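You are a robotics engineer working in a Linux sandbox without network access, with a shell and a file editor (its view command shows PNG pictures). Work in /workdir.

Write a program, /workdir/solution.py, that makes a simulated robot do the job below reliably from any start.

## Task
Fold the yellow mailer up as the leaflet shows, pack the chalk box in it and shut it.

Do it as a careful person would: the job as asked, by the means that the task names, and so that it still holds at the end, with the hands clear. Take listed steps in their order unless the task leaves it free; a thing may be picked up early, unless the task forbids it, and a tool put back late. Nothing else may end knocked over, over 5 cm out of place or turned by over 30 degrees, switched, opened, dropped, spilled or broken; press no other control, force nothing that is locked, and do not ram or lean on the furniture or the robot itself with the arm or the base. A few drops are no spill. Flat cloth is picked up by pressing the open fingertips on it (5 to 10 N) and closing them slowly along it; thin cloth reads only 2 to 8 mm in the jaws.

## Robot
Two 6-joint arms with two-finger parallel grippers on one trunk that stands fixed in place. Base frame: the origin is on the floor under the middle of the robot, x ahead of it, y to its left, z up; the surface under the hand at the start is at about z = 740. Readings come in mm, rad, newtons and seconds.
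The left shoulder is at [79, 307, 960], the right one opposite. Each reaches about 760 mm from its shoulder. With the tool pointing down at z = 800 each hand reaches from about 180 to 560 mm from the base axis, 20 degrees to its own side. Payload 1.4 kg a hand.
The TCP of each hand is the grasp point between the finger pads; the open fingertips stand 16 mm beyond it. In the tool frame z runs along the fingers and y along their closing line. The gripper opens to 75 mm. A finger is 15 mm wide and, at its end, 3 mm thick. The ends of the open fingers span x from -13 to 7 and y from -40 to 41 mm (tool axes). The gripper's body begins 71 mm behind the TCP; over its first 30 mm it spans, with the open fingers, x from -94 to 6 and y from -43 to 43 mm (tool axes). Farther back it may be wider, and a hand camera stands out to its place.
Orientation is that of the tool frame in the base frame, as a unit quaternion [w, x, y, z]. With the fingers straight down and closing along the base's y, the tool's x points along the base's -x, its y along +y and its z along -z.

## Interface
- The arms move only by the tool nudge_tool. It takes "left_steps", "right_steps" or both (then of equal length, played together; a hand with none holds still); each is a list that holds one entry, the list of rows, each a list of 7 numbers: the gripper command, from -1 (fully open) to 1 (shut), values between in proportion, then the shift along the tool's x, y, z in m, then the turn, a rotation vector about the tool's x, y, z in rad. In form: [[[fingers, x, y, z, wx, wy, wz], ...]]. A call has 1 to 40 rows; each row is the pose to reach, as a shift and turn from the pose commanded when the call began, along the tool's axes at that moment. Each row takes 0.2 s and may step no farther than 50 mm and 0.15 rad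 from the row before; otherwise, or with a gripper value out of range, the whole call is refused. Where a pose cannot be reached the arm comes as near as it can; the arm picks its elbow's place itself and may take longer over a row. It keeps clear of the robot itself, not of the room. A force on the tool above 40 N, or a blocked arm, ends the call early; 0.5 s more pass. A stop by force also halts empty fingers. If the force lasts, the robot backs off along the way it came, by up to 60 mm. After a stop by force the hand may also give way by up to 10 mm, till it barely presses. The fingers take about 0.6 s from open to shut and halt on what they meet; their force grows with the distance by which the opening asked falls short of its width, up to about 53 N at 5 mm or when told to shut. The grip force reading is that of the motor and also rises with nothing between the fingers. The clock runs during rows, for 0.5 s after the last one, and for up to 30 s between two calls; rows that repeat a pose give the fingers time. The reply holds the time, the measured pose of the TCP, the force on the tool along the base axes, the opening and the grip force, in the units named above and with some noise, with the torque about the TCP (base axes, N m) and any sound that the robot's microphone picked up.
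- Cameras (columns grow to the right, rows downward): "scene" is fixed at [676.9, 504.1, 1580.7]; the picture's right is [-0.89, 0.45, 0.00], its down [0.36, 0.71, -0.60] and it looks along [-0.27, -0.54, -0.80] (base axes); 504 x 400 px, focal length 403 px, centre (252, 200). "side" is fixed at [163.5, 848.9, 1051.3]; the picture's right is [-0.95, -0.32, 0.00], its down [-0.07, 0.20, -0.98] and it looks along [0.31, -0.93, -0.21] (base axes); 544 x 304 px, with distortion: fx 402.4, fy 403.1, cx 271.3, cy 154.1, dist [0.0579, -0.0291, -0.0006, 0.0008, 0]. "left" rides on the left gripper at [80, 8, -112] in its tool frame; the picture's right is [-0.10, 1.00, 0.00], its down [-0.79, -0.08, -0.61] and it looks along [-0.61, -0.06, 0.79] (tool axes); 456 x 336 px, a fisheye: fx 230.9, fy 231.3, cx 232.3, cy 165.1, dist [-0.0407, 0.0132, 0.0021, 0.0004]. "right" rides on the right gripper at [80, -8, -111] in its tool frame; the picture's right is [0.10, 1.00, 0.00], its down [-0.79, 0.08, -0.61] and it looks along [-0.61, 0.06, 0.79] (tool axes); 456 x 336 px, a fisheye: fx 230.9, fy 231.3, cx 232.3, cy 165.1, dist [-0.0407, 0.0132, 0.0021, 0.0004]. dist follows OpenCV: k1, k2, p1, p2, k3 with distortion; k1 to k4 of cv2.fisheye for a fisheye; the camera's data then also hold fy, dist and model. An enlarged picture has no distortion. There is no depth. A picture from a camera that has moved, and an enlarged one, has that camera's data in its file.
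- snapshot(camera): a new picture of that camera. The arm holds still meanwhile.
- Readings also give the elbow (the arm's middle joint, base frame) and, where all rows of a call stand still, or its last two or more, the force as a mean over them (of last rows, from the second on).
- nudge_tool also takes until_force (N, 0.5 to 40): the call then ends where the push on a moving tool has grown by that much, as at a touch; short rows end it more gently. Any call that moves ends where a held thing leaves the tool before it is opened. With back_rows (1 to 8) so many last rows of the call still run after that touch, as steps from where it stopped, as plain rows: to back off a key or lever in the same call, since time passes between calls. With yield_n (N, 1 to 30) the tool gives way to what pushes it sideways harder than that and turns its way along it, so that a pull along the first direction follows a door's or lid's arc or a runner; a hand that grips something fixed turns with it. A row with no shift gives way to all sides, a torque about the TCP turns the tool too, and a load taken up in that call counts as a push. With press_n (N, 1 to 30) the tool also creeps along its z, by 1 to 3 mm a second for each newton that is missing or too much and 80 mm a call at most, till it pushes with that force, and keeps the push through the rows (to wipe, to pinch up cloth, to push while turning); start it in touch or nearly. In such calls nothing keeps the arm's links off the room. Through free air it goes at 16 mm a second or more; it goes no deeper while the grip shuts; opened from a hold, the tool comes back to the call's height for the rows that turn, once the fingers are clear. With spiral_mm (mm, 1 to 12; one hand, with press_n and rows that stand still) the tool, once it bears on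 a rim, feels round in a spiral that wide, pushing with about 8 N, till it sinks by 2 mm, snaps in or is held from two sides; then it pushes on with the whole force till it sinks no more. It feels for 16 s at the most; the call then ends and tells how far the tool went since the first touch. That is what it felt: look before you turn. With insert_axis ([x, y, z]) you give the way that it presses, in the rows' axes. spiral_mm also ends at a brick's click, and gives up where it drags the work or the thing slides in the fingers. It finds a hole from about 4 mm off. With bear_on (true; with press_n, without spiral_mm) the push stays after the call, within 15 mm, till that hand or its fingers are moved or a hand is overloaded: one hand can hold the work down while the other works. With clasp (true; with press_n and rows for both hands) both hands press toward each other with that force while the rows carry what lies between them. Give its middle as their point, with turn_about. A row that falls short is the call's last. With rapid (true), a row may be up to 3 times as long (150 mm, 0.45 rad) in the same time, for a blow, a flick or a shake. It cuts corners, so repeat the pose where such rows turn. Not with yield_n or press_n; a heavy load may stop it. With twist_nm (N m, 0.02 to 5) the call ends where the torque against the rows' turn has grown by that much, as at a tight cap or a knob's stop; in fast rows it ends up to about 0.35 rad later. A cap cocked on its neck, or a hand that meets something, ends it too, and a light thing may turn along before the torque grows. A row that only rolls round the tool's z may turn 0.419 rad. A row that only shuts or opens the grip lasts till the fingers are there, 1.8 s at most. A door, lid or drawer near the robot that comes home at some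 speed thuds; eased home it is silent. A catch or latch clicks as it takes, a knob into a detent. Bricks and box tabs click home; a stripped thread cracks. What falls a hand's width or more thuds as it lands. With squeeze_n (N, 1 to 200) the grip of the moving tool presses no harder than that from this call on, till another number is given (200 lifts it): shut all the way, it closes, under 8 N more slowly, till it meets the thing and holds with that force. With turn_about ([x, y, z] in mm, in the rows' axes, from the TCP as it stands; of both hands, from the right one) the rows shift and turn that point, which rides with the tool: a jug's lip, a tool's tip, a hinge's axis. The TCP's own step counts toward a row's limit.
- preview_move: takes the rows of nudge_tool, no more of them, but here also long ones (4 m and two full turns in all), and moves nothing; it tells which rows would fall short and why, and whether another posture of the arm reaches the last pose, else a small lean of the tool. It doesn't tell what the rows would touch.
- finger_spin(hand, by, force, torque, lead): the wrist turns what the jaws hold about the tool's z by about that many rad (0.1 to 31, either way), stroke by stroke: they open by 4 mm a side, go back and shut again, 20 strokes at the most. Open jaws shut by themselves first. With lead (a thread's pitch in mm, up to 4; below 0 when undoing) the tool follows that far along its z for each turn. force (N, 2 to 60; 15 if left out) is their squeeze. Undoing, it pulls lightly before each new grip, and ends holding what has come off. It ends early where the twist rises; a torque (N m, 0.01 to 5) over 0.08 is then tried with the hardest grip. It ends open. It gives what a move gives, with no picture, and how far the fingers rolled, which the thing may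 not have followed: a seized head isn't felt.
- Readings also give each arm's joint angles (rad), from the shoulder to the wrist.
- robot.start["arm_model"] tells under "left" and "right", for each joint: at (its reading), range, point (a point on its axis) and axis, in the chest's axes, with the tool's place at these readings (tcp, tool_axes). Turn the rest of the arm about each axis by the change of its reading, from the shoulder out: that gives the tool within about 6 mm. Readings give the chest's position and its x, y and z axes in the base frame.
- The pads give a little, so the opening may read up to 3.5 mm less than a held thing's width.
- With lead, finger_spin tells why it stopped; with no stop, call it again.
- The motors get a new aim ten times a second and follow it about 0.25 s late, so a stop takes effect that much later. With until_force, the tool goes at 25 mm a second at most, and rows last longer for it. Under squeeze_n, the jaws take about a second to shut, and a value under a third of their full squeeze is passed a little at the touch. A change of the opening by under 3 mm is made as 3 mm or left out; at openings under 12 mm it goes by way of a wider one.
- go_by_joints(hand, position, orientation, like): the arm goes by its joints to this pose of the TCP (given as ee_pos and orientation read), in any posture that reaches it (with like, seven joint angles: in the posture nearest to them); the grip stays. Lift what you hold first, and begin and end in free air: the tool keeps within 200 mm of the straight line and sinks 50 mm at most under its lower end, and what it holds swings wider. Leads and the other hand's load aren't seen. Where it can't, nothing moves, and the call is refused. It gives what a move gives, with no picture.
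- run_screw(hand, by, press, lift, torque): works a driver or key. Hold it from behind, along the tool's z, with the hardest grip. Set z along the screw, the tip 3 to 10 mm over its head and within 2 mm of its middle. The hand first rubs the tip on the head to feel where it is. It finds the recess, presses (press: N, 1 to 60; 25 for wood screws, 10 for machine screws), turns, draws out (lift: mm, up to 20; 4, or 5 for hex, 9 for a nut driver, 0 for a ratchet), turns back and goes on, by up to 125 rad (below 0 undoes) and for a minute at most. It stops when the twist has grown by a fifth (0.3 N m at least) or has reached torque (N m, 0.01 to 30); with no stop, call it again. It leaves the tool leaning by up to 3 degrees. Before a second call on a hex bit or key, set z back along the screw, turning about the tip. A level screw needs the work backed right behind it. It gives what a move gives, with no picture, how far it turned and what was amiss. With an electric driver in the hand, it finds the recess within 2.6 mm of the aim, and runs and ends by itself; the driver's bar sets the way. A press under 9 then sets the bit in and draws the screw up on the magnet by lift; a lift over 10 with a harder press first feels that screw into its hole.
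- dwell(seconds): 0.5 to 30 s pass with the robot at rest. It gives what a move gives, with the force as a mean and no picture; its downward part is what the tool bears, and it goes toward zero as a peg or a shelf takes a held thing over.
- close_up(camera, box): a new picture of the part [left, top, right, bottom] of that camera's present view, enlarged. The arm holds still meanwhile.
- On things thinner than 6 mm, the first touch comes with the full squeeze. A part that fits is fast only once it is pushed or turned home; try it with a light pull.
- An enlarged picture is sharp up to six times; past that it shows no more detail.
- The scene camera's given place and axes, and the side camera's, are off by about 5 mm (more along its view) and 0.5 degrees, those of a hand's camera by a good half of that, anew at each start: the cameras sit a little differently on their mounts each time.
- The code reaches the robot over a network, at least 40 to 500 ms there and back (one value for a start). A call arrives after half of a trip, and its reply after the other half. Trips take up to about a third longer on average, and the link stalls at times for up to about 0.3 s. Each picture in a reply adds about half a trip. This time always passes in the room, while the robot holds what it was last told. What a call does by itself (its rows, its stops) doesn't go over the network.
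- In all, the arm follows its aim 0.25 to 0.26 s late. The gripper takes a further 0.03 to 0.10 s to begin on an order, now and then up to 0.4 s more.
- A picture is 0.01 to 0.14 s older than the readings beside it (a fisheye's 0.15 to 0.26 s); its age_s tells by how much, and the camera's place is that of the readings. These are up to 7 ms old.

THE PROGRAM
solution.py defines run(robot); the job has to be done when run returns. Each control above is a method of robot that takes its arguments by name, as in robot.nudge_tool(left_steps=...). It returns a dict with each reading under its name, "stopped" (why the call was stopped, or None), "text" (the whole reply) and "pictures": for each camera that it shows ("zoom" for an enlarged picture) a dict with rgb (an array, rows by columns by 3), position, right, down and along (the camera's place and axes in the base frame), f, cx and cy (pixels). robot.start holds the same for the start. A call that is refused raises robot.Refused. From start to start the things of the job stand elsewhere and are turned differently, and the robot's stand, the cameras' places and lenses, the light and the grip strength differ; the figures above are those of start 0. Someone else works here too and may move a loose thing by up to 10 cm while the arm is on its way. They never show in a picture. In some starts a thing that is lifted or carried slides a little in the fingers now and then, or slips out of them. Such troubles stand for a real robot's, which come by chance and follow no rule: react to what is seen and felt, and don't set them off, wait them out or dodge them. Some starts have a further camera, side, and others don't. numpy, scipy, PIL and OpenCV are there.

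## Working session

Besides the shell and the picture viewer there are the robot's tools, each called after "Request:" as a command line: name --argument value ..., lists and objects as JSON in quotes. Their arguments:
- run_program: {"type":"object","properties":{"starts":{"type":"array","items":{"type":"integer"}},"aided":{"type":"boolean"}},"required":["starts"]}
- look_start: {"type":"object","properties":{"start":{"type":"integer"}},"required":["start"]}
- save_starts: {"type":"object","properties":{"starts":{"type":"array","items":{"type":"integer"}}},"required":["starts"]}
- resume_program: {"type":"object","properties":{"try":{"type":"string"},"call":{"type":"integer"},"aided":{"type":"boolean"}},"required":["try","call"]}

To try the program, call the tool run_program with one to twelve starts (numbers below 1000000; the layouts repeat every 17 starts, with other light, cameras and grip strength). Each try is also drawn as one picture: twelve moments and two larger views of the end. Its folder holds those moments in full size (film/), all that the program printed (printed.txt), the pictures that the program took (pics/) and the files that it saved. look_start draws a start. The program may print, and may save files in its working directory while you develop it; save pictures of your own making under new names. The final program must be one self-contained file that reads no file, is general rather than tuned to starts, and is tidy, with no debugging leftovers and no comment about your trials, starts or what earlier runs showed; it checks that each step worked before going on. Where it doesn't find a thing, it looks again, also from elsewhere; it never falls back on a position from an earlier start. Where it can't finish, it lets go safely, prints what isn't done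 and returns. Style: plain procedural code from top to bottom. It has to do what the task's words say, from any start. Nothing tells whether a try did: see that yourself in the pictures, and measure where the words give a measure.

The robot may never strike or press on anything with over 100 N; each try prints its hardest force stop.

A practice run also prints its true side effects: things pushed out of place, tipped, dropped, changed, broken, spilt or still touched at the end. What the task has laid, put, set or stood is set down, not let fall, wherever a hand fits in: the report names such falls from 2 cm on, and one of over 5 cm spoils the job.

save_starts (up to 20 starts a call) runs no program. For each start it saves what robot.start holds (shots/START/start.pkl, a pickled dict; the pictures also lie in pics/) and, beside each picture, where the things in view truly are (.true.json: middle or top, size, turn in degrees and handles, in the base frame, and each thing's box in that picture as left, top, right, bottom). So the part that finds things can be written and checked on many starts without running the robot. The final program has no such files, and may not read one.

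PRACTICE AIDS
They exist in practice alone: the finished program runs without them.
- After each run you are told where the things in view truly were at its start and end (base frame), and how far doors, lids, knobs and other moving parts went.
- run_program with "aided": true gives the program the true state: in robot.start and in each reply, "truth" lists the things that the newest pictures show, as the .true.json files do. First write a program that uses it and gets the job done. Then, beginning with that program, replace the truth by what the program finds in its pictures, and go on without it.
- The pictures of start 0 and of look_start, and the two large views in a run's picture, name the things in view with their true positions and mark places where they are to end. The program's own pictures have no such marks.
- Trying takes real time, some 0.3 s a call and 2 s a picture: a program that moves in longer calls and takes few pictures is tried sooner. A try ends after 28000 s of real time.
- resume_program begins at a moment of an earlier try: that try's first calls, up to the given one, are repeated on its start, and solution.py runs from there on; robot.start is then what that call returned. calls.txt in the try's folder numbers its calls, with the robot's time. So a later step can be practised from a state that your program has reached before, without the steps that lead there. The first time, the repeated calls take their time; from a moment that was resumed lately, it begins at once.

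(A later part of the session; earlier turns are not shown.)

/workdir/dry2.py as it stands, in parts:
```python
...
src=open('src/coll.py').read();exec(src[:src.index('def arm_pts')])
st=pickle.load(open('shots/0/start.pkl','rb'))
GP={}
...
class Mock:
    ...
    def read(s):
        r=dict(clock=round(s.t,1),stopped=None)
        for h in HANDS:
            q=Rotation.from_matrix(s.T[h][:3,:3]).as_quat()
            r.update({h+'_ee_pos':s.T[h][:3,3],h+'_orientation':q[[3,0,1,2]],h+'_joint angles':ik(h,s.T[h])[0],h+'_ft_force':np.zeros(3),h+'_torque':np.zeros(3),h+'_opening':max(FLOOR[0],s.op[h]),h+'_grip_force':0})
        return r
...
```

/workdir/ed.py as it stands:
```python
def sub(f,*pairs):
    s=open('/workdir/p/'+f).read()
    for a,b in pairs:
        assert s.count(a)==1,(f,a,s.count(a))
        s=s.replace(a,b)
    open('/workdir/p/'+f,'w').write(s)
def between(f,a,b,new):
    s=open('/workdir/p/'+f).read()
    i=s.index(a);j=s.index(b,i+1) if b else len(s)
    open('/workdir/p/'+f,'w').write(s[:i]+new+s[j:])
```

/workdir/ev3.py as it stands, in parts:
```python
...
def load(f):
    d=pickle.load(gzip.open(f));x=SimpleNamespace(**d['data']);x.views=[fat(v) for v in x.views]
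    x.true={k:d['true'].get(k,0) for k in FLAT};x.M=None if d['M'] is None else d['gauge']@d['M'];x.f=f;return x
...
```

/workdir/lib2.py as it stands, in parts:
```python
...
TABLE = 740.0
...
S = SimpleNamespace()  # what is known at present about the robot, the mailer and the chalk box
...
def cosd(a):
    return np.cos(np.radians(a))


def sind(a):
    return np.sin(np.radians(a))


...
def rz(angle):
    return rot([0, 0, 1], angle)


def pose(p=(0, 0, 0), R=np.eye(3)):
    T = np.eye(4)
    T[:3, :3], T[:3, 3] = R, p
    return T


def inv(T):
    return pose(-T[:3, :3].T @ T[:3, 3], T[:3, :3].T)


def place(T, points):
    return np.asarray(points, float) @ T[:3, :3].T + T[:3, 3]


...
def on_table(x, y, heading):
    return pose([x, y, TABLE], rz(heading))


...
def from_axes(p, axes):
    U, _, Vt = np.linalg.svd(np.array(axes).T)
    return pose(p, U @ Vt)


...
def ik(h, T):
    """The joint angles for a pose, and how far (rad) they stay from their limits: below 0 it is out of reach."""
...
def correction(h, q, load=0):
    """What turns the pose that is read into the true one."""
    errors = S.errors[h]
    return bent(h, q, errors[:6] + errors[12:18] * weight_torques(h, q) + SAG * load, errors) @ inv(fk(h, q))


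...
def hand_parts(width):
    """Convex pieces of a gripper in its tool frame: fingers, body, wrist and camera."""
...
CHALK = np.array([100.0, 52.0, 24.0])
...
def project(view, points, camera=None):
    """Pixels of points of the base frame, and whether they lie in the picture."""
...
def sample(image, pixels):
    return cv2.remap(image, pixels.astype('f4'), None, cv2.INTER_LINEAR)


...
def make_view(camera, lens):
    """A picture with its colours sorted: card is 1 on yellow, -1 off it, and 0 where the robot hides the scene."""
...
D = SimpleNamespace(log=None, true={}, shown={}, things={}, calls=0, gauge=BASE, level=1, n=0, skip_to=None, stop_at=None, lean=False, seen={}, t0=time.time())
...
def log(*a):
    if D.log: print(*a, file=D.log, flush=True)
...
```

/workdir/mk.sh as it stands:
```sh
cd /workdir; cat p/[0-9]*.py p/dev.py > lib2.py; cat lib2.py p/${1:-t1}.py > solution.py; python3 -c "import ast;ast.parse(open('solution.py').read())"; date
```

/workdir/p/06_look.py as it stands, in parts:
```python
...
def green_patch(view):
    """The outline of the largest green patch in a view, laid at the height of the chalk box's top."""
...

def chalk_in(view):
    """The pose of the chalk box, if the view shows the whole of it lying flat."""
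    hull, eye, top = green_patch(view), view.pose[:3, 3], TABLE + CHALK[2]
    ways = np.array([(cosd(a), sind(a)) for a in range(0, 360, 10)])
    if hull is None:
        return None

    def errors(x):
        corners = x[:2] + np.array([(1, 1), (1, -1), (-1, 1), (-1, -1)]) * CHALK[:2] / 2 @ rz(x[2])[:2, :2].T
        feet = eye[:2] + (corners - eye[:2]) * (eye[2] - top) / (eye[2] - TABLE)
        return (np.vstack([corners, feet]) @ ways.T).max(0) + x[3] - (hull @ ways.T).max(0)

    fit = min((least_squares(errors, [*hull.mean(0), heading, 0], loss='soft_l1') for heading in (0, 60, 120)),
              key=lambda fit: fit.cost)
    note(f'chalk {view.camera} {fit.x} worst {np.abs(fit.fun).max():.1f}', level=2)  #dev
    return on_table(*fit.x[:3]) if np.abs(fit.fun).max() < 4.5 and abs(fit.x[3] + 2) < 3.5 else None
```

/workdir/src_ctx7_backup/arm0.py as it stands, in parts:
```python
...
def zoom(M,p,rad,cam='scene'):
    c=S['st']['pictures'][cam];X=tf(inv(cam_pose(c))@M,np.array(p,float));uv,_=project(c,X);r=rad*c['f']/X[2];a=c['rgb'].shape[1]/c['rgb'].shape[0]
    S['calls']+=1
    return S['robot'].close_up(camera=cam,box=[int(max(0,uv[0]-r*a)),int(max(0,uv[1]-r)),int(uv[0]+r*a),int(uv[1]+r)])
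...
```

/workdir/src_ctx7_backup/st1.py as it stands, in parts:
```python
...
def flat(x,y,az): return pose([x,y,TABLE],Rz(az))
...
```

```bash
cd /workdir; cat p/09_walls.py
```

```text
# ---------------------------------------------------------------- the front and back walls

OVERFOLD = 157  # from here a long wall springs back to upright
UPRIGHT = 85


def wall_frame(h, y):
    """A frame on the crease of the long wall on this hand's side, with x pointing away from the floor."""
    return S.mailer @ pose([56 * SIDE[h], y, 0], rz(90 - 90 * SIDE[h]))


def outside(h, frame, p, lean, swivel=0):
    """The shut fingertips at p, with the hand leaning away from the floor."""
    return leaning(frame, p, swivel - 90 * SIDE[h], lean, swivel)


def hold_mailer(h, T, force):
    """Hold the mailer down, and see with the other hand's camera whether it still stands where it stood."""
    before = S.mailer
    park(OTHER[h])
    hold_down(h, T, force)
    look([OTHER[h]])
    need(stands_at(before, 15, 8), 'the mailer has moved')


def swing_wall(h, frame, start, end, rest, fixes=None):
    """Push a long wall round its crease, against its spring, or ease it back."""
    stages = []
    for angle in steps(start, end, 13):
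        normal = polar(1, angle + 90)
        T = outside(h, frame, polar(41, angle) - 3 * normal, np.interp(angle, [25, 45, 120, 150], [57, 62, 38, 22]))
        spring = 0.155 * max(0, angle - max(rest, 0.55 * (angle - 11)))
        stages.append({h: (T, frame[:3, :3] @ normal * spring)})
    return trace(stages, fixes)


def overfold_wall(h, name, frame, start, rest, fixes=None):
    """Hold a wall folded right over, a little farther after each setback, and let it spring back."""
    end = OVERFOLD + 3 * S.setbacks
    S.bending = [*S.bending, name, f'left {name} ear', f'right {name} ear']
    swing_wall(h, frame, end - 1, end, rest, swing_wall(h, frame, start, end, rest, fixes))
    wait(16)
    peek(name + ' held', *HANDS)  #dev
    swing_wall(h, frame, end, 70, 88)
    S.angles.update({name: 88, f'left {name} ear': -10, f'right {name} ear': -10})
    withdraw(h)
    withdraw(OTHER[h])
    look()


def get_behind(h, frame, angle):
    """Slide the fingertips in under a wall that stands at this angle; gives the angle at which they arrive."""
    angle = min(angle, 80) - 14
    if angle < 25:
        path = [outside(h, frame, [x, 0, z], 55) for x, z in ((75, 55), (62, 6), (50, 6), (39, 7))]
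    else:
        path = [outside(h, frame, polar(41, angle) + [x, 0, z], 58) for x, z in ((40, 45), (25, 0), (4, -2))]
    travel({h: path[0]}, {h: 0})
    move({h: path[1]})
    return max(angle, 15), trace([{h: (T, 0 * UP)} for T in path[1:]])


def fold_front_wall():
    if S.angles['front'] < UPRIGHT:
        if S.angles['front'] < 60:
            bring_blank(WALLS_SPOT)
        else:
            bring_box(WALLS_SPOT, 26, 9)
        hold_mailer('left', outside('left', wall_frame('left', 40), [-48, 0, CARD + 0.7], 30), 23)
        frame = wall_frame('right', -35)
        start, fixes = get_behind('right', frame, S.angles['front'])
        overfold_wall('right', 'front', frame, start, S.angles['front'], fixes)
    need(S.angles['front'] >= UPRIGHT, 'the front wall is not upright')


def get_under(h, T, outward):
    """Slide the shut fingertips in under a raised edge; T is their pose right below it."""
    travel({h: pose(20 * outward + 50 * UP) @ T}, {h: 0})
    move({h: pose(12 * outward) @ T})
    shift = settle(h, pose(12 * outward) @ T, tolerance=1.5, tries=1)
    move({h: shift @ pose(-10 * outward) @ T}, step=10, hold=0)


def lift_lid(h, frame):
    """Lift the flap high, which bends the back wall up far enough for the fingertips to get under it."""
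    flap = S.angles['flap']

    def under_flap(back):
        rise = 1.75 * back + flap
        p = polar(52, back) + polar(109.7, 1.6 * back) + polar(30, rise) - polar(3, rise + 90)
        return outside(h, frame, p, np.interp(back, [0, 20], [56, 62]), np.interp(back, [0, 20], [13, 0]))

    get_under(h, outside(h, frame, [161.6 + 45.9 * cosd(flap), 0, 4.5], 55, 13), frame[:3, 0])
    move({h: [under_flap(back) for back in steps(0, 64, 5)]}, step=25)
    wait(3)
    peek('lifted', *HANDS)  #dev
    move({h: [under_flap(back) for back in steps(64, 22, 7)]}, hold=0)


def raise_back_wall():
    """Bend the back wall as far as the hand on the floor leaves room for; the other hand stays behind it."""
    hold_mailer('right', outside('right', wall_frame('right', -19), [-53, 0, CARD + 0.7], 26), 23)
    frame = wall_frame('left', 26)
    way_in = [outside('left', frame, [x, 0, z], 64) for x, z in ((130, 60), (75, 24), (42, 16), (38, 16))]
    S.bending = ['back', 'lid']
    if S.angles['back'] < 30:
        lift_lid('left', frame)
    else:
        travel({'left': way_in[0]}, {'left': 0})
    move({'left': way_in[:-1]}, step=20)
    swing_wall('left', frame, 28, 132, 30, trace([{'left': (way_in[-1], 0 * UP)}]))
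    wait(12)
    peek('back 132', *HANDS)  #dev
    swing_wall('left', frame, 132, 56, 72)
    S.angles.update(back=70, lid=0)
    withdraw('right')
    look(['right'])
    need(S.angles['back'] > 55, 'the back wall has not come up')


def fold_back_wall():
    """Bend the back wall right over against a fence: one finger stands on the table, and the other meets the front
    wall half way up, so that the mailer neither slides nor tips."""
    if S.angles['back'] < UPRIGHT:
        bring_box(WALLS_SPOT, 26, 9)
        if S.angles['back'] < 62:
            raise_back_wall()
        else:
            park('right')
            get_behind('left', wall_frame('left', 20), S.angles['back'])
        hold_down('right', leaning(wall_frame('right', 20), [18.5, 0, 1.5], 90, 58, 0, fingertip(-12)), 15, 24)
        peek('fenced', *HANDS)  #dev
        overfold_wall('left', 'back', wall_frame('left', 20) @ pose([-9, 0, -1]), 60, S.angles['back'])
    need(S.angles['back'] >= UPRIGHT, 'the back wall is not upright')


# ---------------------------------------------------------------- the ears

def at_ear(h, end, angle):
    """The fingertips low against the outside of an ear that stands at this angle."""
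    def along(*values):
        return np.interp(angle, [0, 50, 90, 155], values)

    if end == 'front':
        way, lead, lean = -1, along(4, 5, 6, 4.5), (along(72, 74, 76, 84), 20, along(24, 14, 6, -5))
    else:
        way, lead, lean = 1, along(6, 6, 6, 4), (along(55, 62, 68, 72), along(30, 28, 27, 22), along(6, 12, 22, 36))
    p = [way * (56 - 38 * sind(angle) + lead * cosd(angle)), 93.3 + 38 * cosd(angle) + lead * sind(angle),
         along(13, 12, 10, 7)]
    return aim(h, S.mailer, p, *lean)


def fold_ear(h, end):
    name, outward = f'{h} {end} ear', S.mailer[:3, 1] * SIDE[h]
    start = S.angles[name] - 18
    T = at_ear(h, end, start)
    travel({h: pose(45 * outward + 60 * UP) @ T}, {h: 0})
    S.bending = [name]
    move({h: [pose(35 * outward + 20 * UP) @ T, T]})
    trace([{h: (at_ear(h, end, angle), 0 * UP)} for angle in steps(start, 155, 22)], limit=14)
    peek(name + ' held', h)  #dev
    wait(8)
    path = [at_ear(h, end, angle) for angle in steps(155, 62, 10)]
    move({h: path + [pose(25 * outward + 10 * UP) @ path[-1], pose(45 * outward + 60 * UP) @ path[-1]]}, hold=0)
    S.angles[name] = 90
    look([h])


def hold_floor(h):
    hold_mailer(h, aim(h, S.mailer, [-24, 50, CARD + 2], 0, 15, 19), 22)


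def fold_ears(h):
    """Fold in both ears on one side, while the other hand holds the floor down."""
    def standing_out():
        return [end for end in ('back', 'front') if S.angles[f'{h} {end} ear'] < 80]

    if standing_out():
        bring_box(BOX_SPOT)
        hold_floor(OTHER[h])
        for end in standing_out():
            fold_ear(h, end)
        withdraw(OTHER[h])
        look()
    need(not standing_out(), f'the {h} ears are not in')


# ---------------------------------------------------------------- the side walls

def beside_wall(h, y, z, out, near=0, width=0):
    """The tip of the outer finger at this place across the side wall."""
    return aim(h, S.mailer, [-18, y, z], 0, out, near, fingertip(width / 2))


def raise_side_wall(h):
    """Get under the inner wall, lift it and then push the outer wall upright."""
    def round_crease(radius, angle, out):
        return beside_wall(h, 95.6 + radius * cosd(angle), radius * sind(angle), out, 15)

    inward = -SIDE[h] * S.mailer[:3, 1]
    outer = S.angles[h + ' outer']
    if outer < 30:
        edge = 95.6 + 57 * cosd(outer) + 48.6 * cosd(rise_of(h + ' inner'))
        get_under(h, beside_wall(h, edge, 4.5, 55, 15), -inward)
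        path = [round_crease(*point) for point in ((86, 10, 57), (84, 27, 60), (80, 46, 64), (44, 46, 66))]
    else:
        travel({h: round_crease(130, 25, 60)}, {h: 0})
        path = [round_crease(80, 20, 62), round_crease(44, 25, 64), round_crease(44, 46, 66)]
    move({h: path}, step=15)
    trace([{h: (round_crease(42, angle, 66 + 4 * t), (0.5 + 1.5 * t) * inward)}
           for angle, t in ((59, 1 / 3), (72, 2 / 3), (85, 1))])
    peek('raised', *HANDS)  #dev


def roll_side_wall(h):
    """Open the jaws over the upright wall, break its ridge with the inner finger, and pinch the inner wall down."""
    inward = -SIDE[h] * S.mailer[:3, 1]
    ridge = place(S.mailer, [-18, 92 * SIDE[h], 55])
    T = beside_wall(h, 97.5, 14.5, 68, 15, 40)
    move({h: [beside_wall(h, 98, 42, 70, 15, width) for width in (14, 28, 40)]
          + [beside_wall(h, 97.5, z, 68, 15, 40) for z in (34, 22)]}, {h: [14, 28, 40]}, step=8, hold=0)
    for force in (6, 14, 22, 30):
        move({h: loaded(h, T, force * (0.25 * inward - UP), ridge)}, step=8)
    wait(6)
    peek('ridge', h)  #dev
    path = [loaded(h, T, 3 * inward, ridge), loaded(h, beside_wall(h, 97.5, 40, 66, 15, 40), 2 * inward, ridge)]
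    path += [loaded(h, beside_wall(h, 97.5, 40, out, np.interp(out, [30, 66], [25, 15]), 40), inward, ridge)
             for out in steps(66, 0, 11)]
    move({h: path}, step=10, hold=0)
    peek('rolled', h)  #dev
    move({h: beside_wall(h, 97, 22, 0, 25, 40)}, step=8, hold=0)
    widths = [32, 24, 16, 8]
    move({h: [beside_wall(h, 97, 22, 0, 25, width) for width in widths]}, {h: widths}, step=2)
    move(grips={h: 0}, hold=2)
    peek('pinched', h)  #dev
    move(grips={h: 0}, hold=2, squeeze_n=16)
    move({h: loaded(h, hand(h), -26 * UP)}, step=10)
    peek('dragged', h)  #dev
    move({h: hand(h)}, step=10, hold=0)
    move(grips={h: 30}, hold=2, squeeze_n=200)
    withdraw(h)


def fold_side_wall(h):
    """The outer wall stays upright only once the inner one has caught; else both spring half open."""
    outer, top, inner = h + ' outer', h + ' top', h + ' inner'
    locked = {outer: 90, top: 91, inner: 89}
    if S.angles[outer] < 78:
        bring_box(BOX_SPOT)
        hold_floor(OTHER[h])
        S.clicks, S.bending = 0, [outer]
        raise_side_wall(h)
        roll_side_wall(h)
        withdraw(OTHER[h])
        S.angles.update(locked)
        look()
    S.angles.update(locked if S.angles[outer] >= 78 else {top: 40, inner: 50})
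    need(S.angles[outer] >= 78, f'the {h} side wall is not locked')


def press_tabs_home(h):
    """Unless the tabs have clicked into their slots, press on the ridge above them."""
    for force in (25, 31):
        if S.clicks >= 2:
            return
        T = aim(h, S.mailer, [0, 92.5, 54], -90, 0, 20)
        travel({h: shifted(T, z=8) @ pose([0, 0, -40])}, {h: 0})
        move({h: shifted(T, z=8)})
        shift = settle(h, shifted(T, z=8))
        move({h: [shift @ loaded(h, T, -share * force * UP) for share in (0.1, 0.3, 0.6, 1)]}, step=6, hold=5)
        peek('tabs', h)  #dev
        withdraw(h)
        look()
```

```bash
cd /workdir; grep -H -E "SETBACK|LEAN|STOP" runs/062_start*/log.txt | grep -v -E "back wall|lid has not|left the" | sed 's/runs.062_start//; s/.log.txt//' | cut -c1-150
```

```text
1:304 SETBACK the edge of the right inner panel has not come up | L[12 85 159] F[1 0 0] | R[6 -83 158] F[-1 1 -1]
11:153 SETBACK the chalk box is not in the fingers | L[-146 174 226] F[0 0 1] | R[180 -34 8] F[2 2 10]
11:LEAN ['lid', 'flap'] False
11:LEAN ['lid', 'flap'] False
11:LEAN ['lid', 'flap'] False
12:385 SETBACK the edge of the front panel has not come up | L[159 77 161] F[0 -1 0] | R[-9 67 162] F[0 1 0]
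14:134 SETBACK the right hand cannot reach its place | L[-144 11 224] F[0 0 0] | R[298 -415 65] F[-5 -1 0] op65.7
14:491 SETBACK the edge of the front panel has not come up | L[151 77 158] F[0 -1 0] | R[-14 64 161] F[0 0 0]
2:278 SETBACK the edge of the right inner panel has not come up | L[12 81 160] F[1 0 1] | R[9 -86 159] F[1 1 1]
2:318 SETBACK the edge of the right inner panel has not come up | L[13 82 159] F[0 0 0] | R[9 -86 157] F[1 1 0]
2:STOP stopped (left hand): the force on the tool passed its limit at 40 N (the readings are from after the stop); th
20:STOP stopped in row 5 (right hand): the force on the tool passed its limit at 40 N (the readings are from after the
20:99 SETBACK the arm was stopped: stopped in row 5 (right hand): the force on the tool passed its limit at 40 N (the readings are from after the stop
20:283 SETBACK the edge of the left inner panel has not come up | L[17 80 158] F[-1 0 0] | R[-2 -85 159] F[5 1 1]
20:LEAN ['lid', 'flap', 'left wing'] False
22:394 SETBACK the edge of the front panel has not come up | L[154 76 156] F[-1 0 0] | R[-14 68 158] F[0 1 1]
22:LEAN ['left back ear'] False
6:263 SETBACK the edge of the left inner panel has not come up | L[16 84 156] F[2 -1 0] | R[-3 -83 160] F[1 -1 1]
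6:LEAN ['lid', 'flap'] False
6:LEAN ['flap'] False
6:LEAN ['flap'] False
7:STOP stopped (right hand): the arm was blocked (arm near the robot's body); the commanded pose is now the measured 
7:274 SETBACK the edge of the left inner panel has not come up | L[15 80 157] F[1 -1 0] | R[0 -85 159] F[-1 0 0]
7:451 SETBACK the edge of the front panel has not come up | L[153 83 161] F[0 -1 0] | R[-15 66 166] F[-1 -1 1]
7:LEAN ['lid', 'flap'] False
```

```bash
cd /workdir; for s in 1 2 6 7 12 14 20 22; do echo "--- $s"; sed -n '/== raise_side_edge left/,/== fold_front_wall/p' runs/062_start$s/log.txt | grep -v -E "chalk now|mailer now" | grep -B9 -E "SETBACK" | grep -E "nip|STOP|look.*(li|ri|front|flap)=|KEY" | cut -c1-130; done; echo; echo GOOD; sed -n '/== raise_side_edge left/,/== fold_front_wall/p' runs/062_start8/log.txt | grep -E "nip|STOP|==" | cut -c1-120
```

```text
--- 1
247 nip shut | L[-17 1 -1] F[-1 2 20] op65.0
250 nip roll | L[-15 -2 13] F[-4 1 19] op57.8 | li=20 lt=12
252 nip roll | L[-9 -1 20] F[-7 0 18] op50.8 | li=46 lt=1
STOP stopped in row 5 (left hand): the held thing left the tool; the commanded pose is now the measured one
268 look4 q0.97 M[306 44] 2 err[-0.3 0.4] -0.1 | li=23 lt=-0
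293 nip shut | R[-18 -1 2] F[-1 1 24] op69.1
296 nip roll | R[-7 3 13] F[-6 5 22] op42.8 | ri=4
--- 2
227 nip shut | L[-18 2 0] F[1 0 22] op69.2
230 nip roll | L[-16 1 16] F[-6 1 20] op61.0 | li=23 lt=10
232 nip roll | L[-10 2 23] F[-7 1 20] op54.0 | li=50 lt=0
STOP stopped in row 4 (left hand): the held thing left the tool; the commanded pose is now the measured one
243 look4 q0.95 M[318 24] 1 err[0.1 1. ] 0.1 | li=22
268 nip shut | R[-18 -2 -1] F[0 -1 22] op65.5
271 nip roll | R[-9 2 10] F[-4 4 20] op42.9
308 nip shut | R[-16 1 -1] F[-1 -1 22] op64.8
311 nip roll | R[-4 1 9] F[-3 -2 20] op38.5
--- 6
251 nip shut | L[-19 2 0] F[1 0 21] op65.1
253 nip roll | L[-17 -1 15] F[-8 -3 23] op59.2 | li=18 lt=11
255 nip roll | L[-4 0 16] F[-9 -1 18] op36.3 | li=5 lt=2
--- 7
264 nip shut | L[-17 2 1] F[-1 0 23] op69.2
267 nip roll | L[-5 -1 12] F[-6 -4 21] op44.3 | li=4
359 nip roll | R[-11 4 23] F[-9 1 22] op55.3 | ri=51 rt=1
STOP stopped in row 6 (right hand): the held thing left the tool; the commanded pose is now the measured one
373 look7 q0.86 M[339 42] 6 err[-0.4 0.1] -0.3 | ri=22 rt=-1
441 nip shut | L[-22 -1 4] F[0 -1 25] op65.9
443 nip roll | L[-7 -2 10] F[-3 -1 24] op42.6
--- 12
STOP stopped in row 6 (right hand): the held thing left the tool; the commanded pose is now the measured one
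291 look5 q0.94 M[318 48] 9 err[0.1 -0. ] -0.2 | ri=22 rt=-0
374 nip shut | L[-22 -5 1] F[-2 0 26] op67.0
376 nip roll | L[-8 -2 8] F[-3 0 25] op44.3
--- 14
382 look7 q0.94 M[347 34] 3 err[0.2 -0.2] -0.1 | ri=23 rt=-0
477 nip shut | L[-21 0 0] F[-3 -2 26] op69.0
480 nip roll | L[-19 2 13] F[-7 -2 25] op65.3 | front=27
481 nip roll | L[-9 0 15] F[-5 -6 22] op46.2 | front=11
--- 20
273 nip shut | L[-19 1 0] F[-2 1 21] op63.8
276 nip roll | L[-10 -2 11] F[-3 -2 19] op45.5 | li=2
--- 22
293 nip roll | R[-9 2 20] F[-9 2 18] op48.1 | rt=1
383 nip shut | L[-23 1 1] F[0 1 26] op61.9
387 nip roll | L[1 2 4] F[-3 -4 26] op10.2

GOOD
== raise_side_edge left call 66 t 170 real 673
222 nip shut | L[-16 2 0] F[-1 1 20] op66.8
224 nip roll | L[-13 0 14] F[-6 0 21] op60.8 | li=20 lt=12
226 nip roll | L[-10 -1 24] F[-12 -3 22] op56.3 | li=48 lt=3
STOP stopped in row 5 (left hand): the held thing left the tool; the commanded pose is now the measured one
== raise_side_edge right call 87 t 241 real 796
265 nip shut | R[-18 -2 -1] F[1 0 21] op64.1
268 nip roll | R[-16 1 14] F[-7 3 22] op60.8 | ri=19 rt=12
270 nip roll | R[-10 -2 22] F[-8 0 21] op54.2 | ri=48 rt=1
STOP stopped in row 5 (right hand): the held thing left the tool; the commanded pose is now the measured one
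== raise_front_edge call 109 t 285 real 877
372 nip shut | L[-19 1 0] F[-2 0 26] op68.2
374 nip roll | L[-15 3 13] F[-6 0 26] op66.2 | front=27
376 nip roll | L[-11 4 18] F[-9 -1 24] op63.5 | front=44
== raise_flap_edge call 155 t 389 real 1085
416 nip shut | L[-13 2 -1] F[0 3 26] op66.4
418 nip roll | L[-10 0 10] F[-5 0 26] op63.5 | flap=26
420 nip roll | L[-9 0 17] F[-7 -1 25] op59.4 | flap=42
== fold_front_wall call 175 t 433 real 1171
```

```bash
cd /workdir; f(){ grep -v -E "chalk now|mailer now" runs/062_start$1/log.txt | grep -m1 -B$3 -A$4 -E "$2" | cut -c1-200; echo ------; }; f 2 "STOP stopped .left hand.: the force" 3 5; f 7 "STOP stopped .right hand.: the arm was bl" 4 5; f 20 "STOP stopped in row 5" 4 6; f 14 "cannot reach" 4 5; f 11 "not in the fingers" 5 6
```

```text
456 nip shut | L[-19 -2 1] F[-1 0 26] op66.6
459 nip roll | L[-16 -1 12] F[-4 -1 26] op65.1 | front=26
460 nip roll | L[-7 3 14] F[-6 2 25] op54.4 | front=15
STOP stopped (left hand): the force on the tool passed its limit at 40 N (the readings are from after the stop); th
471 look13 q0.94 M[368 54] 86 err[0.1 0.3] -0.1 lfe:-3/0
== raise_flap_edge call 207 t 471 real 1277
497 nip shut | L[-14 3 0] F[0 0 26] op65.9
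500 nip roll | L[-12 2 11] F[-4 -1 25] op61.4 | flap=26
502 nip roll | L[-10 3 17] F[-6 1 25] op57.7 | flap=42
------
87 scene True [12.8 4.4 -5.6]
87 gauge [18.9 -2.5] -0.2
== set_chalk_aside call 27 t 87 real 314
KEY right hand row 13 (row 13: the arm would meet the robot's body; short by 6.0 mm and 0.0 rad)
STOP stopped (right hand): the arm was blocked (arm near the robot's body); the commanded pose is now the measured 
115 over chalk [11.5 70.8] | R[167 -277 62] F[-2 0 1] op74.5
120 over chalk [5.7 25.6] | R[196 -211 61] F[-3 -2 -1] op74.5
124 over chalk [-1.1 2.8] | R[210 -188 60] F[-1 0 0] op74.5
== prepare_blank call 55 t 138 real 413
158 look2 q0.84 M[335 45] 6 err[-0.8 0.1] -0.1 
------
86 scene True [-0.2 -6.5 -5. ]
86 gauge [1.3 1.5] 0.1
== set_chalk_aside call 25 t 86 real 292
96 over chalk [-0.5 -0.4] | R[164 -270 63] F[-1 0 2] op75.1
STOP stopped in row 5 (right hand): the force on the tool passed its limit at 40 N (the readings are from after the
99 SETBACK the arm was stopped: stopped in row 5 (right hand): the force on the tool passed its limit at 40 N (the readings are from after the stop); the commanded pose is now the measured one | L[45 
108 look2 q0.96 M[248 78] -1 err[-0.3 0. ] -0.1 
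135 over chalk [-0.3 -0.8] | R[163 -270 61] F[0 1 0] op74.5
== prepare_blank call 61 t 149 real 401
168 look3 q0.97 M[300 36] 7 err[-0.5 0.2] 0.0 
220 survey 14 misfits [3 3 2 5 2 2 1 1 2 3 2 4 2 2]
------
95 gauge [-8.1 -4.6] -0.6
== set_chalk_aside call 26 t 95 real 298
117 over chalk [1.2 3.2] | R[324 -277 62] F[-2 -3 1] op74.9
== prepare_blank call 43 t 134 real 358
134 SETBACK the right hand cannot reach its place | L[-144 11 224] F[0 0 0] | R[298 -415 65] F[-5 -1 0] op65.7
143 look2 q0.94 M[432 268] -21 err[0.2 1.2] 0.1 
168 look3 q0.91 M[343 67] 2 err[0.3 0.9] 0.1 
189 look4 q0.92 M[345 39] 4 err[0.5 0.7] 0.1 
252 survey 16 misfits [4 3 4 4 3 1 3 2 4 4 3 3 5 2 4 2]
252 gauge [-10.3 -3.2] -0.5
------
== set_chalk_aside call 25 t 89 real 282
98 over chalk None | R[151 -166 63] F[0 0 1] op75.0
112 over chalk None | R[151 -165 63] F[1 0 1] op75.0
126 over chalk None | R[150 -168 65] F[0 -1 1] op74.6
139 over chalk None | R[149 -166 62] F[0 0 0] op75.0
153 SETBACK the chalk box is not in the fingers | L[-146 174 226] F[0 0 1] | R[180 -34 8] F[2 2 10]
160 look2 q0.96 M[362 145] -14 err[-0.5 -0.7] -0.1 
208 over chalk [-0.8 2.8] | R[125 -172 64] F[0 0 0] op75.0
== prepare_blank call 84 t 225 real 680
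246 look3 q0.96 M[310 48] 2 err[-0.6 0.3] -0.1 
297 survey 14 misfits [4 3 2 4 3 2 2 2 2 3 4 2 2 4]
297 gauge [4.7 -0.4] 0.3
------
```

```bash
cd /workdir; sed -n '/== set_chalk_aside/,/== prepare_blank/p' runs/062_start11/log.txt | cut -c1-150 | head -30; grep -m1 "SETBACK" runs/062_start20/log.txt | cut -c150-300;  sed -n '/== set_chalk_aside/,/== prepare_blank/p' runs/062_start20/log.txt | grep "now" | head; ls runs/062_start11/pics | head -60 | tr '\n' ' '; sed -n '25,45p' runs/062_start11/calls.txt | tr '\n' ';'
```

```text
== set_chalk_aside call 25 t 89 real 282
98 over chalk None | R[151 -166 63] F[0 0 1] op75.0
112 over chalk None | R[151 -165 63] F[1 0 1] op75.0
126 over chalk None | R[150 -168 65] F[0 -1 1] op74.6
139 over chalk None | R[149 -166 62] F[0 0 0] op75.0
   chalk now [393.0, -79.0, 752.0] 169.0 0
   mailer now [340.  120.7] -22
   chalk now [439.0, -50.0, 752.0] 167.0 0
   mailer now [357.6 145.5] -14
153 SETBACK the chalk box is not in the fingers | L[-146 174 226] F[0 0 1] | R[180 -34 8] F[2 2 10]
160 look2 q0.96 M[362 145] -14 err[-0.5 -0.7] -0.1 
208 over chalk [-0.8 2.8] | R[125 -172 64] F[0 0 0] op75.0
   chalk now [551.0, -185.0, 768.0] -89.0 1
   chalk now [552.0, -185.0, 756.0] -89.0 1
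   chalk now [551.0, -185.0, 752.0] -89.0 0
== prepare_blank call 84 t 225 real 680
 the commanded pose is now the measured one | L[45 251 222] F[1 1 1] | R[163 -272 2] F[0 0 2] op75.1
99 SETBACK the arm was stopped: stopped in row 5 (right hand): the force on the tool passed its limit at 40 N (the readings are from after the stop); the commanded pose is now the measured one | L[45 251 222] F[1 1 1] | R[163 -272 2] F[0 0 2] op75.1
   chalk now [407.0, -203.0, 752.0] 35.0 0
   chalk now [557.0, -186.0, 769.0] 90.0 1
   chalk now [557.0, -187.0, 756.0] 90.0 1
   chalk now [557.0, -187.0, 752.0] 90.0 0
000_left.json 000_left.png 000_right.json 000_right.png 000_scene.json 000_scene.png 000_side.json 000_side.png 001_left.json 001_left.png 002_right.json 002_right.png 005_left.json 005_left.png 006_right.json 006_right.png 009_left.json 009_left.png 010_right.json 010_right.png 013_left.json 013_left.png 014_right.json 014_right.png 017_left.json 017_left.png 018_right.json 018_right.png 021_left.json 021_left.png 022_right.json 022_right.png 025_left.json 025_left.png 026_right.json 026_right.png 029_left.json 029_left.png 030_right.json 030_right.png 033_zoom.json 033_zoom.png 035_right.json 035_right.png 038_right.json 038_right.png 040_right.json 040_right.png 043_right.json 043_right.png 045_right.json 045_right.png 048_right.json 048_right.png 050_right.json 050_right.png 052_right.json 052_right.png 055_right.json 055_right.png 25 89.4 s close_up;26 92.5 s nudge_tool;27 92.8 s snapshot;28 97.8 s nudge_tool;29 98.2 s snapshot;30 100.9 s nudge_tool;31 101.2 s snapshot;32 103.3 s nudge_tool;33 103.6 s snapshot;34 106.0 s nudge_tool;35 106.3 s snapshot;36 111.9 s nudge_tool;37 112.3 s snapshot;38 114.8 s nudge_tool;39 115.2 s snapshot;40 117.4 s nudge_tool;41 117.7 s snapshot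;42 120.1 s nudge_tool;43 120.5 s snapshot;44 126.0 s nudge_tool;45 126.4 s snapshot;
```

```bash
cd /workdir; python3 -c "
import cv2,numpy as np,glob
P='runs/062_start11/pics/'
fs=sorted(glob.glob(P+'*_right.png'))
fs=[f for f in fs if int(f[len(P):len(P)+3])>=35][:16]
print([f[len(P):len(P)+3] for f in fs])
im=[cv2.imread(f) for f in [fs[0],fs[1],fs[2],fs[3],fs[-4],fs[-3]]]
cv2.imwrite('/tmp/a.png',np.vstack([np.hstack(im[:3]),np.hstack(im[3:])]))
"; python3 - <<'E'
import json
for n in ('035','038'):
    import glob
    print(glob.glob(f'/workdir/runs/062_start11/pics/{n}*'))
E
grep -o '"name": "chalk box"[^}]*}' shots/11/pics/000_scene.true.json | head -2 | cut -c1-300; python3 -c "
import json;print([ (t['name'],t.get('centre'),t.get('yaw'),t.get('tilt')) for t in json.load(open('/workdir/shots/11/pics/000_scene.true.json')) if 'chalk' in t['name'] or t['name']=='yellow mailer'])"
```

```text
['035', '038', '040', '043', '045', '048', '050', '052', '055', '057', '060', '062', '064', '067', '069', '071']
['/workdir/runs/062_start11/pics/035_right.png', '/workdir/runs/062_start11/pics/035_right.json']
['/workdir/runs/062_start11/pics/038_right.png', '/workdir/runs/062_start11/pics/038_right.json']
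"name": "chalk box", "centre": [355.0, -111.0, 752.0], "size": [100.0, 52.0, 24.0], "yaw": 172.0, "tilt": 0, "foot_top_z": [740.0, 764.0], "box": [328, 137, 389, 179]}Traceback (most recent call last):
  File "<string>", line 2, in <module>
    import json;print([ (t['name'],t.get('centre'),t.get('yaw'),t.get('tilt')) for t in json.load(open('/workdir/shots/11/pics/000_scene.true.json')) if 'chalk' in t['name'] or t['name']=='yellow mailer'])
                                                                                                                                                                    ~^^^^^^^^
TypeError: string indices must be integers, not 'str'
```

View /tmp/a.png

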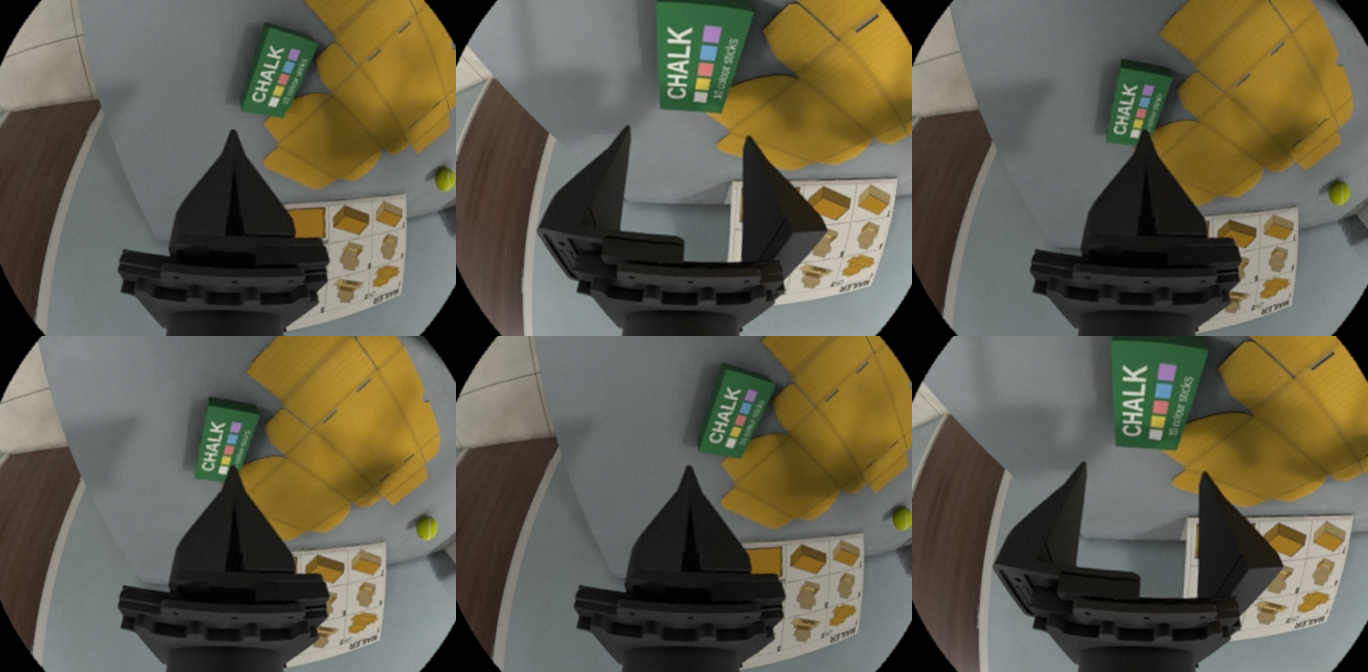

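```bash
cd /workdir; cat ev.py | head -30; cat p/05_calib.py | sed -n 1,40p; python3 - <<'E'
import json
j=json.load(open('/workdir/runs/062_start11/pics/038_right.json'));print({k:(v if len(str(v))<100 else '...') for k,v in j.items()})
E
grep -m3 -E "look|gauge|blank" runs/062_start11/log.txt | cut -c1-150
```

```text
import sys,os
os.environ['OMP_NUM_THREADS']='1';os.environ['OPENBLAS_NUM_THREADS']='1'
exec(open('lib2.py').read())
cv2.setNumThreads(1)
def fat(v):
    red, green, blue = cv2.split(cv2.GaussianBlur(v.lens['rgb'].astype('f4'), (0, 0), 0.8))
    clear = np.unpackbits(v.clear)[:red.size].reshape(red.shape).astype('f4')
    if v.camera=='scene':
        m=np.zeros(clear.shape,'u1');cv2.fillConvexPoly(m,cv2.convexHull(np.clip(project(v,block((-60,186),(-425,425),(810,872)))[0],-9999,9999).astype('i4')),1);clear*=1-m
    yellow = (np.minimum(red, green) - blue > 0.28 * (red + 8)) & (green < red)
    v.card = np.where(yellow, clear, -clear)
    v.green = np.where((green > 1.3 * red + 2) & (green > 1.12 * blue), clear, -clear)
    v.yellowness, v.light = (red + green) / 2 - blue, np.log(red + green + 20)
    return v
def load(f):
    d=pickle.load(gzip.open(f));x=SimpleNamespace(**d['data']);x.views=[fat(v) for v in x.views]
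    x.true={k:d['true'].get(k,0) for k in FLAT};x.M=None if d['M'] is None else d['gauge']@d['M'];x.f=f;return x
def draw(x,mailer,angles,out,scale=1.0):
    ims=[]
    fr=panel_frames(mailer,angles)
    for v in x.views:
        im=cv2.resize(v.lens['rgb'][...,::-1],None,fx=scale,fy=scale,interpolation=cv2.INTER_CUBIC).copy()
        px,ins=project(v,carry(fr,RIM_PANEL,RIM['rim']))
        for p in px[ins]: cv2.circle(im,tuple(np.round((p+.5)*scale-.5).astype(int)),0,(0,0,255),-1)
        e=find_edges(v,fr,2)
        for p in e.pixels: cv2.circle(im,tuple(np.round((p+.5)*scale-.5).astype(int)),1,(255,0,0),-1)
        ims.append(im)
    H=max(i.shape[0] for i in ims)
    cv2.imwrite(out,np.hstack([np.pad(i,((0,H-i.shape[0]),(0,0),(0,0))) for i in ims]))
# ---------------------------------------------------------------- finding the arms' errors from the flat blank

SURVEY = ((0, 10, 0), (-70, 10, 5), (0, 45, 5), (45, 20, 25), (-115, 25, 15), (-30, 15, -15), (0, 10, 38),
          (-90, 40, 30), (25, 58, 10))  # yaw, outward lean and lean to the front of the hands


def viewpoint(h, target, lean, middle, distances, things):
    """A pose, turned as asked and on its own side of middle, from which the hand's camera sees the target."""
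    R = aim(h, BASE, np.zeros(3), *lean)[:3, :3]
    for distance in distances:
        for ahead, aside in ((22, 0), (22, 18), (35, 0), (10, 0), (35, 18), (10, 18), (22, 32), (35, 32), (10, 32)):
            for way in (1, -1):
                sight = R @ ry(-ahead) @ rx(way * aside) @ UP
                T = pose(target - distance * sight - R @ [80, 8 * SIDE[h], -112], R)
                x, y, z = place(T, np.vstack(hand_parts(0))).T
                if (z.min() > TABLE + 85 and x.min() > 110 and ((y - middle) * SIDE[h]).min() > 40
                        and clearance(T, things) > 40 and slack(h, T) > 0.15):
                    return T
    return None


def sight_blank(view, mailer, reaches):
    """The pose of a view's camera relative to the flat blank, with the weights that it deserves."""
    frames, x = panel_frames(mailer, FLAT), np.zeros(6)

    def camera(x):
        return view.pose @ pose(x[:3], rotv(x[3:] / 200))

    def errors(x):
        return np.r_[soften(edge_errors(view, frames, edges, camera(x)), max(0.7, reach / 5)), x / 12]

    for reach in reaches:
        edges = find_edges(view, frames, reach, camera(x))
        fit = least_squares(errors, x, max_nfev=8, x_scale=3.0)
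        x = fit.x
    spread = np.linalg.inv(fit.jac.T @ fit.jac) + 0.3 ** 2 * np.eye(6)
    return SimpleNamespace(view=view, camera=camera(x), relative=inv(mailer) @ camera(x),
                           weights=np.linalg.inv(np.linalg.cholesky(spread)),
                           good=edges.found.sum() > max(50, 2 * edges.missed.sum()))

{'position': [246.4, -101.1, 876.1], 'right': [0.0962, 0.995, -0.0278], 'down': [0.3958, -0.0127, 0.9182], 'along': [0.9133, -0.0994, -0.395], 'f': 230.9, 'cx': 232.3, 'cy': 165.1, 'fy': 231.3, 'dist': [-0.0407, 0.0132, 0.0021, 0.0004], 'model': 'fisheye', 'age_s': 0.187}
0 blank score 2.36
89 gauge [4.7 -0.3] 0.2
160 look2 q0.96 M[362 145] -14 err[-0.5 -0.7] -0.1 
```

```bash
cd /workdir; sed -n '28,44p' runs/062_start7/calls.txt | tr '\n' ';'; echo; python3 - <<'E'
import json,glob
for f in sorted(glob.glob('/workdir/runs/062_start7/pics/0[3-5]*_right.json'))[:9]:
    j=json.load(open(f));print(f[-14:],j['position'],j['along'])
E
grep -H "KEY" runs/062_start*/log.txt | grep -v heard | sed 's/runs.062_start//; s/.log.txt//' | cut -c1-140
```

```text
28 90.1 s nudge_tool;29 90.2 s snapshot;30 92.9 s nudge_tool;31 93.0 s snapshot;32 95.0 s nudge_tool;33 95.1 s snapshot;34 97.5 s nudge_tool;35 97.6 s snapshot;36 101.6 s nudge_tool;37 102.4 s go_by_joints;38 102.5 s snapshot;39 106.7 s nudge_tool;40 106.8 s snapshot;41 109.5 s nudge_tool;42 109.6 s snapshot;43 114.9 s nudge_tool;44 115.0 s snapshot;
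032_right.json [319.6, 4.4, 969.6] [0.6815, 0.4748, -0.5569]
037_right.json [238.0, -183.3, 971.0] [0.7259, 0.1211, -0.6771]
040_right.json [381.2, -87.6, 969.0] [0.7298, 0.1196, -0.6732]
042_right.json [357.9, -150.2, 966.2] [0.7299, 0.117, -0.6735]
044_right.json [408.9, -97.4, 971.1] [0.7294, 0.126, -0.6724]
048_right.json [144.9, -281.5, 972.1] [0.7252, 0.1201, -0.678]
050_right.json [377.4, -109.9, 967.9] [0.728, 0.1194, -0.6751]
053_right.json [319.3, -309.5, 967.4] [0.7192, 0.1218, -0.6841]
055_right.json [436.8, -57.1, 838.0] [0.9715, -0.1638, -0.1715]
7:KEY right hand row 13 (row 13: the arm would meet the robot's body; short by 6.0 mm and 0.0 rad)
```

```bash
cd /workdir; python3 - <<'E'
from ed import *
between('06_look.py','def chalk_in(view):','    fit = min(','''def chalk_in(view):
    """The pose of the chalk box, if the view shows enough of it lying flat."""
    hull, eye, top = green_patch(view), view.pose[:3, 3], TABLE + CHALK[2]
    if hull is None:
        return None
    ways = np.array([(cosd(a), sind(a)) for a in range(0, 360, 10)])
    farthest = hull[(hull @ ways.T).argmax(0)]
    pixels, inside = project(view, np.insert(farthest[:, None] + 4 * ways, 2, top, axis=2))
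    cut_off = ~(inside & (sample(view.green, pixels) != 0)).all(1)

    def errors(x):
        corners = x[:2] + np.array([(1, 1), (1, -1), (-1, 1), (-1, -1)]) * CHALK[:2] / 2 @ rz(x[2])[:2, :2].T
        feet = eye[:2] + (corners - eye[:2]) * (eye[2] - top) / (eye[2] - TABLE)
        beyond = (np.vstack([corners, feet]) @ ways.T).max(0) + x[3] - (farthest * ways).sum(1)
        return np.where(cut_off & (beyond > 0), beyond / 10, beyond)

''')
sub('06_look.py',("    return on_table(*fit.x[:3]) if np.abs(fit.fun).max() < 4.5 and abs(fit.x[3] + 2) < 3.5 else None",
"    fits = np.abs(fit.fun).max() < 4.5 and abs(fit.x[3] + 2) < 3.5 and cut_off.mean() < 0.6\n    return on_table(*fit.x[:3]) if fits else None"),
("worst {np.abs(fit.fun).max():.1f}'","worst {np.abs(fit.fun).max():.1f} cut {cut_off.mean():.2f}'"))
E
sed -n '/^def chalk_in/,$p' p/06_look.py; cat ed.py; sh mk.sh
cat > ch2.py <<'E'
exec(open('ev.py').read())
import json
from PIL import Image
st=pickle.load(open('shots/0/start.pkl','rb'))
def hidden_by_robot(view):
    return np.zeros(view.lens['rgb'].shape[:2],bool) if not hasattr(view,'T') else None
class L:
    def write(s,x): s.t=getattr(s,'t','')+x
    def flush(s): pass
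for run in sorted(glob.glob('runs/062_start*')):
    name,s,d=pickle.load(gzip.open(glob.glob(run+'/cp*_set_chalk_aside.pkl')[0]));vars(S).update(s)
    calls=open(run+'/calls.txt').read().split('\n')
    fs=sorted(glob.glob(run+'/pics/*_right.json'));z=int(sorted(glob.glob(run+'/pics/*zoom.json'))[0].split('/')[-1][:3]);z2=int(sorted(glob.glob(run+'/pics/*zoom.json'))[1].split('/')[-1][:3])
    out=[]
    for f in fs:
        n=int(f.split('/')[-1][:3])
        if not z<n<z2-2: continue
        lens={k:np.array(v) if isinstance(v,list) else v for k,v in json.load(open(f)).items()};lens['rgb']=np.array(Image.open(f[:-4]+'png').convert('RGB'))
        given=from_axes(lens['position'],[lens['right'],lens['down'],lens['along']])
        mount=from_axes([80,-8,-111],[[.10,1,0],[-.79,.08,-.61],[-.61,.06,.79]]);T=given@inv(mount);q=ik('right',T)[0]
        S.reading={'right_joint angles':q,'clock':0};op=75 if T[2,3]<845 else 0
        def hidden_by_robot(view):
            mask=np.zeros(view.lens['rgb'].shape[:2],'u1')
            for part in hand_parts(op)[:4]:
                px,ins=project(view,place(correction('right',q)@T,part))
                if ins.any(): cv2.fillConvexPoly(mask,cv2.convexHull(np.clip(px,-9999,9999).astype('i4')),1)
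            return cv2.dilate(mask,np.ones((5,5)))>0
        v=make_view('right',lens);D.log=L();D.level=2;D.log.t='';c=chalk_in(v)
        out.append(('H' if op else 'v')+(' ' if c is not None else ' X ')+re.sub(r'\s+',' ',D.log.t[13:]).replace('worst ','w').replace('cut ','c').replace('[ ','['))
    print(run[14:],'|'.join(out[:7]))
E
python3 ch2.py
```

```text
def chalk_in(view):
    """The pose of the chalk box, if the view shows enough of it lying flat."""
    hull, eye, top = green_patch(view), view.pose[:3, 3], TABLE + CHALK[2]
    if hull is None:
        return None
    ways = np.array([(cosd(a), sind(a)) for a in range(0, 360, 10)])
    farthest = hull[(hull @ ways.T).argmax(0)]
    pixels, inside = project(view, np.insert(farthest[:, None] + 4 * ways, 2, top, axis=2))
    cut_off = ~(inside & (sample(view.green, pixels) != 0)).all(1)

    def errors(x):
        corners = x[:2] + np.array([(1, 1), (1, -1), (-1, 1), (-1, -1)]) * CHALK[:2] / 2 @ rz(x[2])[:2, :2].T
        feet = eye[:2] + (corners - eye[:2]) * (eye[2] - top) / (eye[2] - TABLE)
        beyond = (np.vstack([corners, feet]) @ ways.T).max(0) + x[3] - (farthest * ways).sum(1)
        return np.where(cut_off & (beyond > 0), beyond / 10, beyond)

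    fit = min((least_squares(errors, [*hull.mean(0), heading, 0], loss='soft_l1') for heading in (0, 60, 120)),
              key=lambda fit: fit.cost)
    note(f'chalk {view.camera} {fit.x} worst {np.abs(fit.fun).max():.1f} cut {cut_off.mean():.2f}', level=2)  #dev
    fits = np.abs(fit.fun).max() < 4.5 and abs(fit.x[3] + 2) < 3.5 and cut_off.mean() < 0.6
    return on_table(*fit.x[:3]) if fits else None


def sub(f,*pairs):
    s=open('/workdir/p/'+f).read()
    for a,b in pairs:
        assert s.count(a)==1,(f,a,s.count(a))
        s=s.replace(a,b)
    open('/workdir/p/'+f,'w').write(s)
def between(f,a,b,new):
    s=open('/workdir/p/'+f).read()
    i=s.index(a);j=s.index(b,i+1) if b else len(s)
    open('/workdir/p/'+f,'w').write(s[:i]+new+s[j:])
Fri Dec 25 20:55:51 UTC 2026
1 v  [268.3 -47. -53.2 -2.2] w2.0 c0.36 |v  [268.5 -45.5 126.6 -1.5] w1.7 c0.00 |H  [269.8 -49.9 -52.5 -2.7] w4.1 c0.08 
11 v  [358.7 -110.2 170.9 -2.6] w3.4 c0.11 |H  [356.6 -109.7 -7.9 -2.1] w2.8 c0.39 |v  [360.4 -109.3 -8.2 -2.2] w2.1 c0.31 |v  [360.5 -108. -8. -2.4] w2.6 c0.25 |v  [359.4 -109.9 -10.5 -2.6] w2.8 c0.08 |H  [357.9 -108.9 -8. -1.9] w1.8 c0.47 |v  [360.6 -109.4 -8.4 -2.2] w2.2 c0.25 
12 v  [394.5 -150.6 138.3 -2.3] w1.4 c0.25 |H  [394.7 -148.6 -41.4 -2.1] w2.0 c0.17 
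14 v X |v X |v X |v  [635.3 -108.3 -28. -3.1] w3.3 c0.28 |H  [634.4 -105.7 -29. -1.8] w1.7 c0.03 
2 v  [369.5 -222. 1.5 -2.5] w1.1 c0.00 |H  [369.4 -222.8 -0.3 -2.1] w2.0 c0.14 
20 v  [405.5 -196.8 35.2 -1.7] w1.3 c0.25 |H  [404.7 -197.7 34.7 -1.7] w1.5 c0.11 
22 v  [505.9 -184.7 65.4 -5.4] w4.4 c0.53 |v  [508.3 -183.6 65. -2.8] w1.8 c0.08 |H  [509.5 -182.5 64.7 -2.4] w1.8 c0.11 
4 v  [334.8 -100.5 31.6 -2.5] w2.6 c0.14 |H  [333.4 -100.9 31.9 -2.8] w2.4 c0.00 
6 v  [451.1 -189.7 181.8 -1.8] w2.5 c0.50 |v  [451.3 -190.4 1.1 -2.3] w2.4 c0.28 |v  [450.1 -188.5 1.5 -1.7] w1.4 c0.47 |v  [450.9 -190.3 1. -2.4] w2.8 c0.25 |v X  [441.2 -185.4 2.8 -10.4] w4.5 c0.75 |v X  [450.3 -189.1 181.2 -1.6] w3.5 c0.69 |v  [451.3 -191.8 0.8 -2.4] w1.3 c0.03 
7 v X  [583.1 -66. -7.9 -16. ] w6.6 c0.69 |v  [594.5 -78.1 -14.2 -2.6] w2.1 c0.28 |v X  [592.5 -77.8 166.4 -4.4] w4.6 c0.58 |v  [595. -77.6 -14.1 -2.5] w1.8 c0.25 |v X  [560. -83.9 84.5 -20.2] w16.0 c0.39 |v  [594.3 -78.8 165.7 -2.2] w3.4 c0.47 |v  [595.8 -80.6 -13.7 -3.3] w2.6 c0.08 
8 v  [409.5 -147.7 -44.1 -1.5] w1.3 c0.25 |H  [409.9 -146.5 136.1 -1.4] w1.3 c0.00 
9 v  [316.3 -176.1 154.5 -2. ] w1.9 c0.31 |v  [316.4 -176.4 -25.3 -2. ] w1.5 c0.25 |H  [316.3 -177.9 155. -2.1] w1.7 c0.00 
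```

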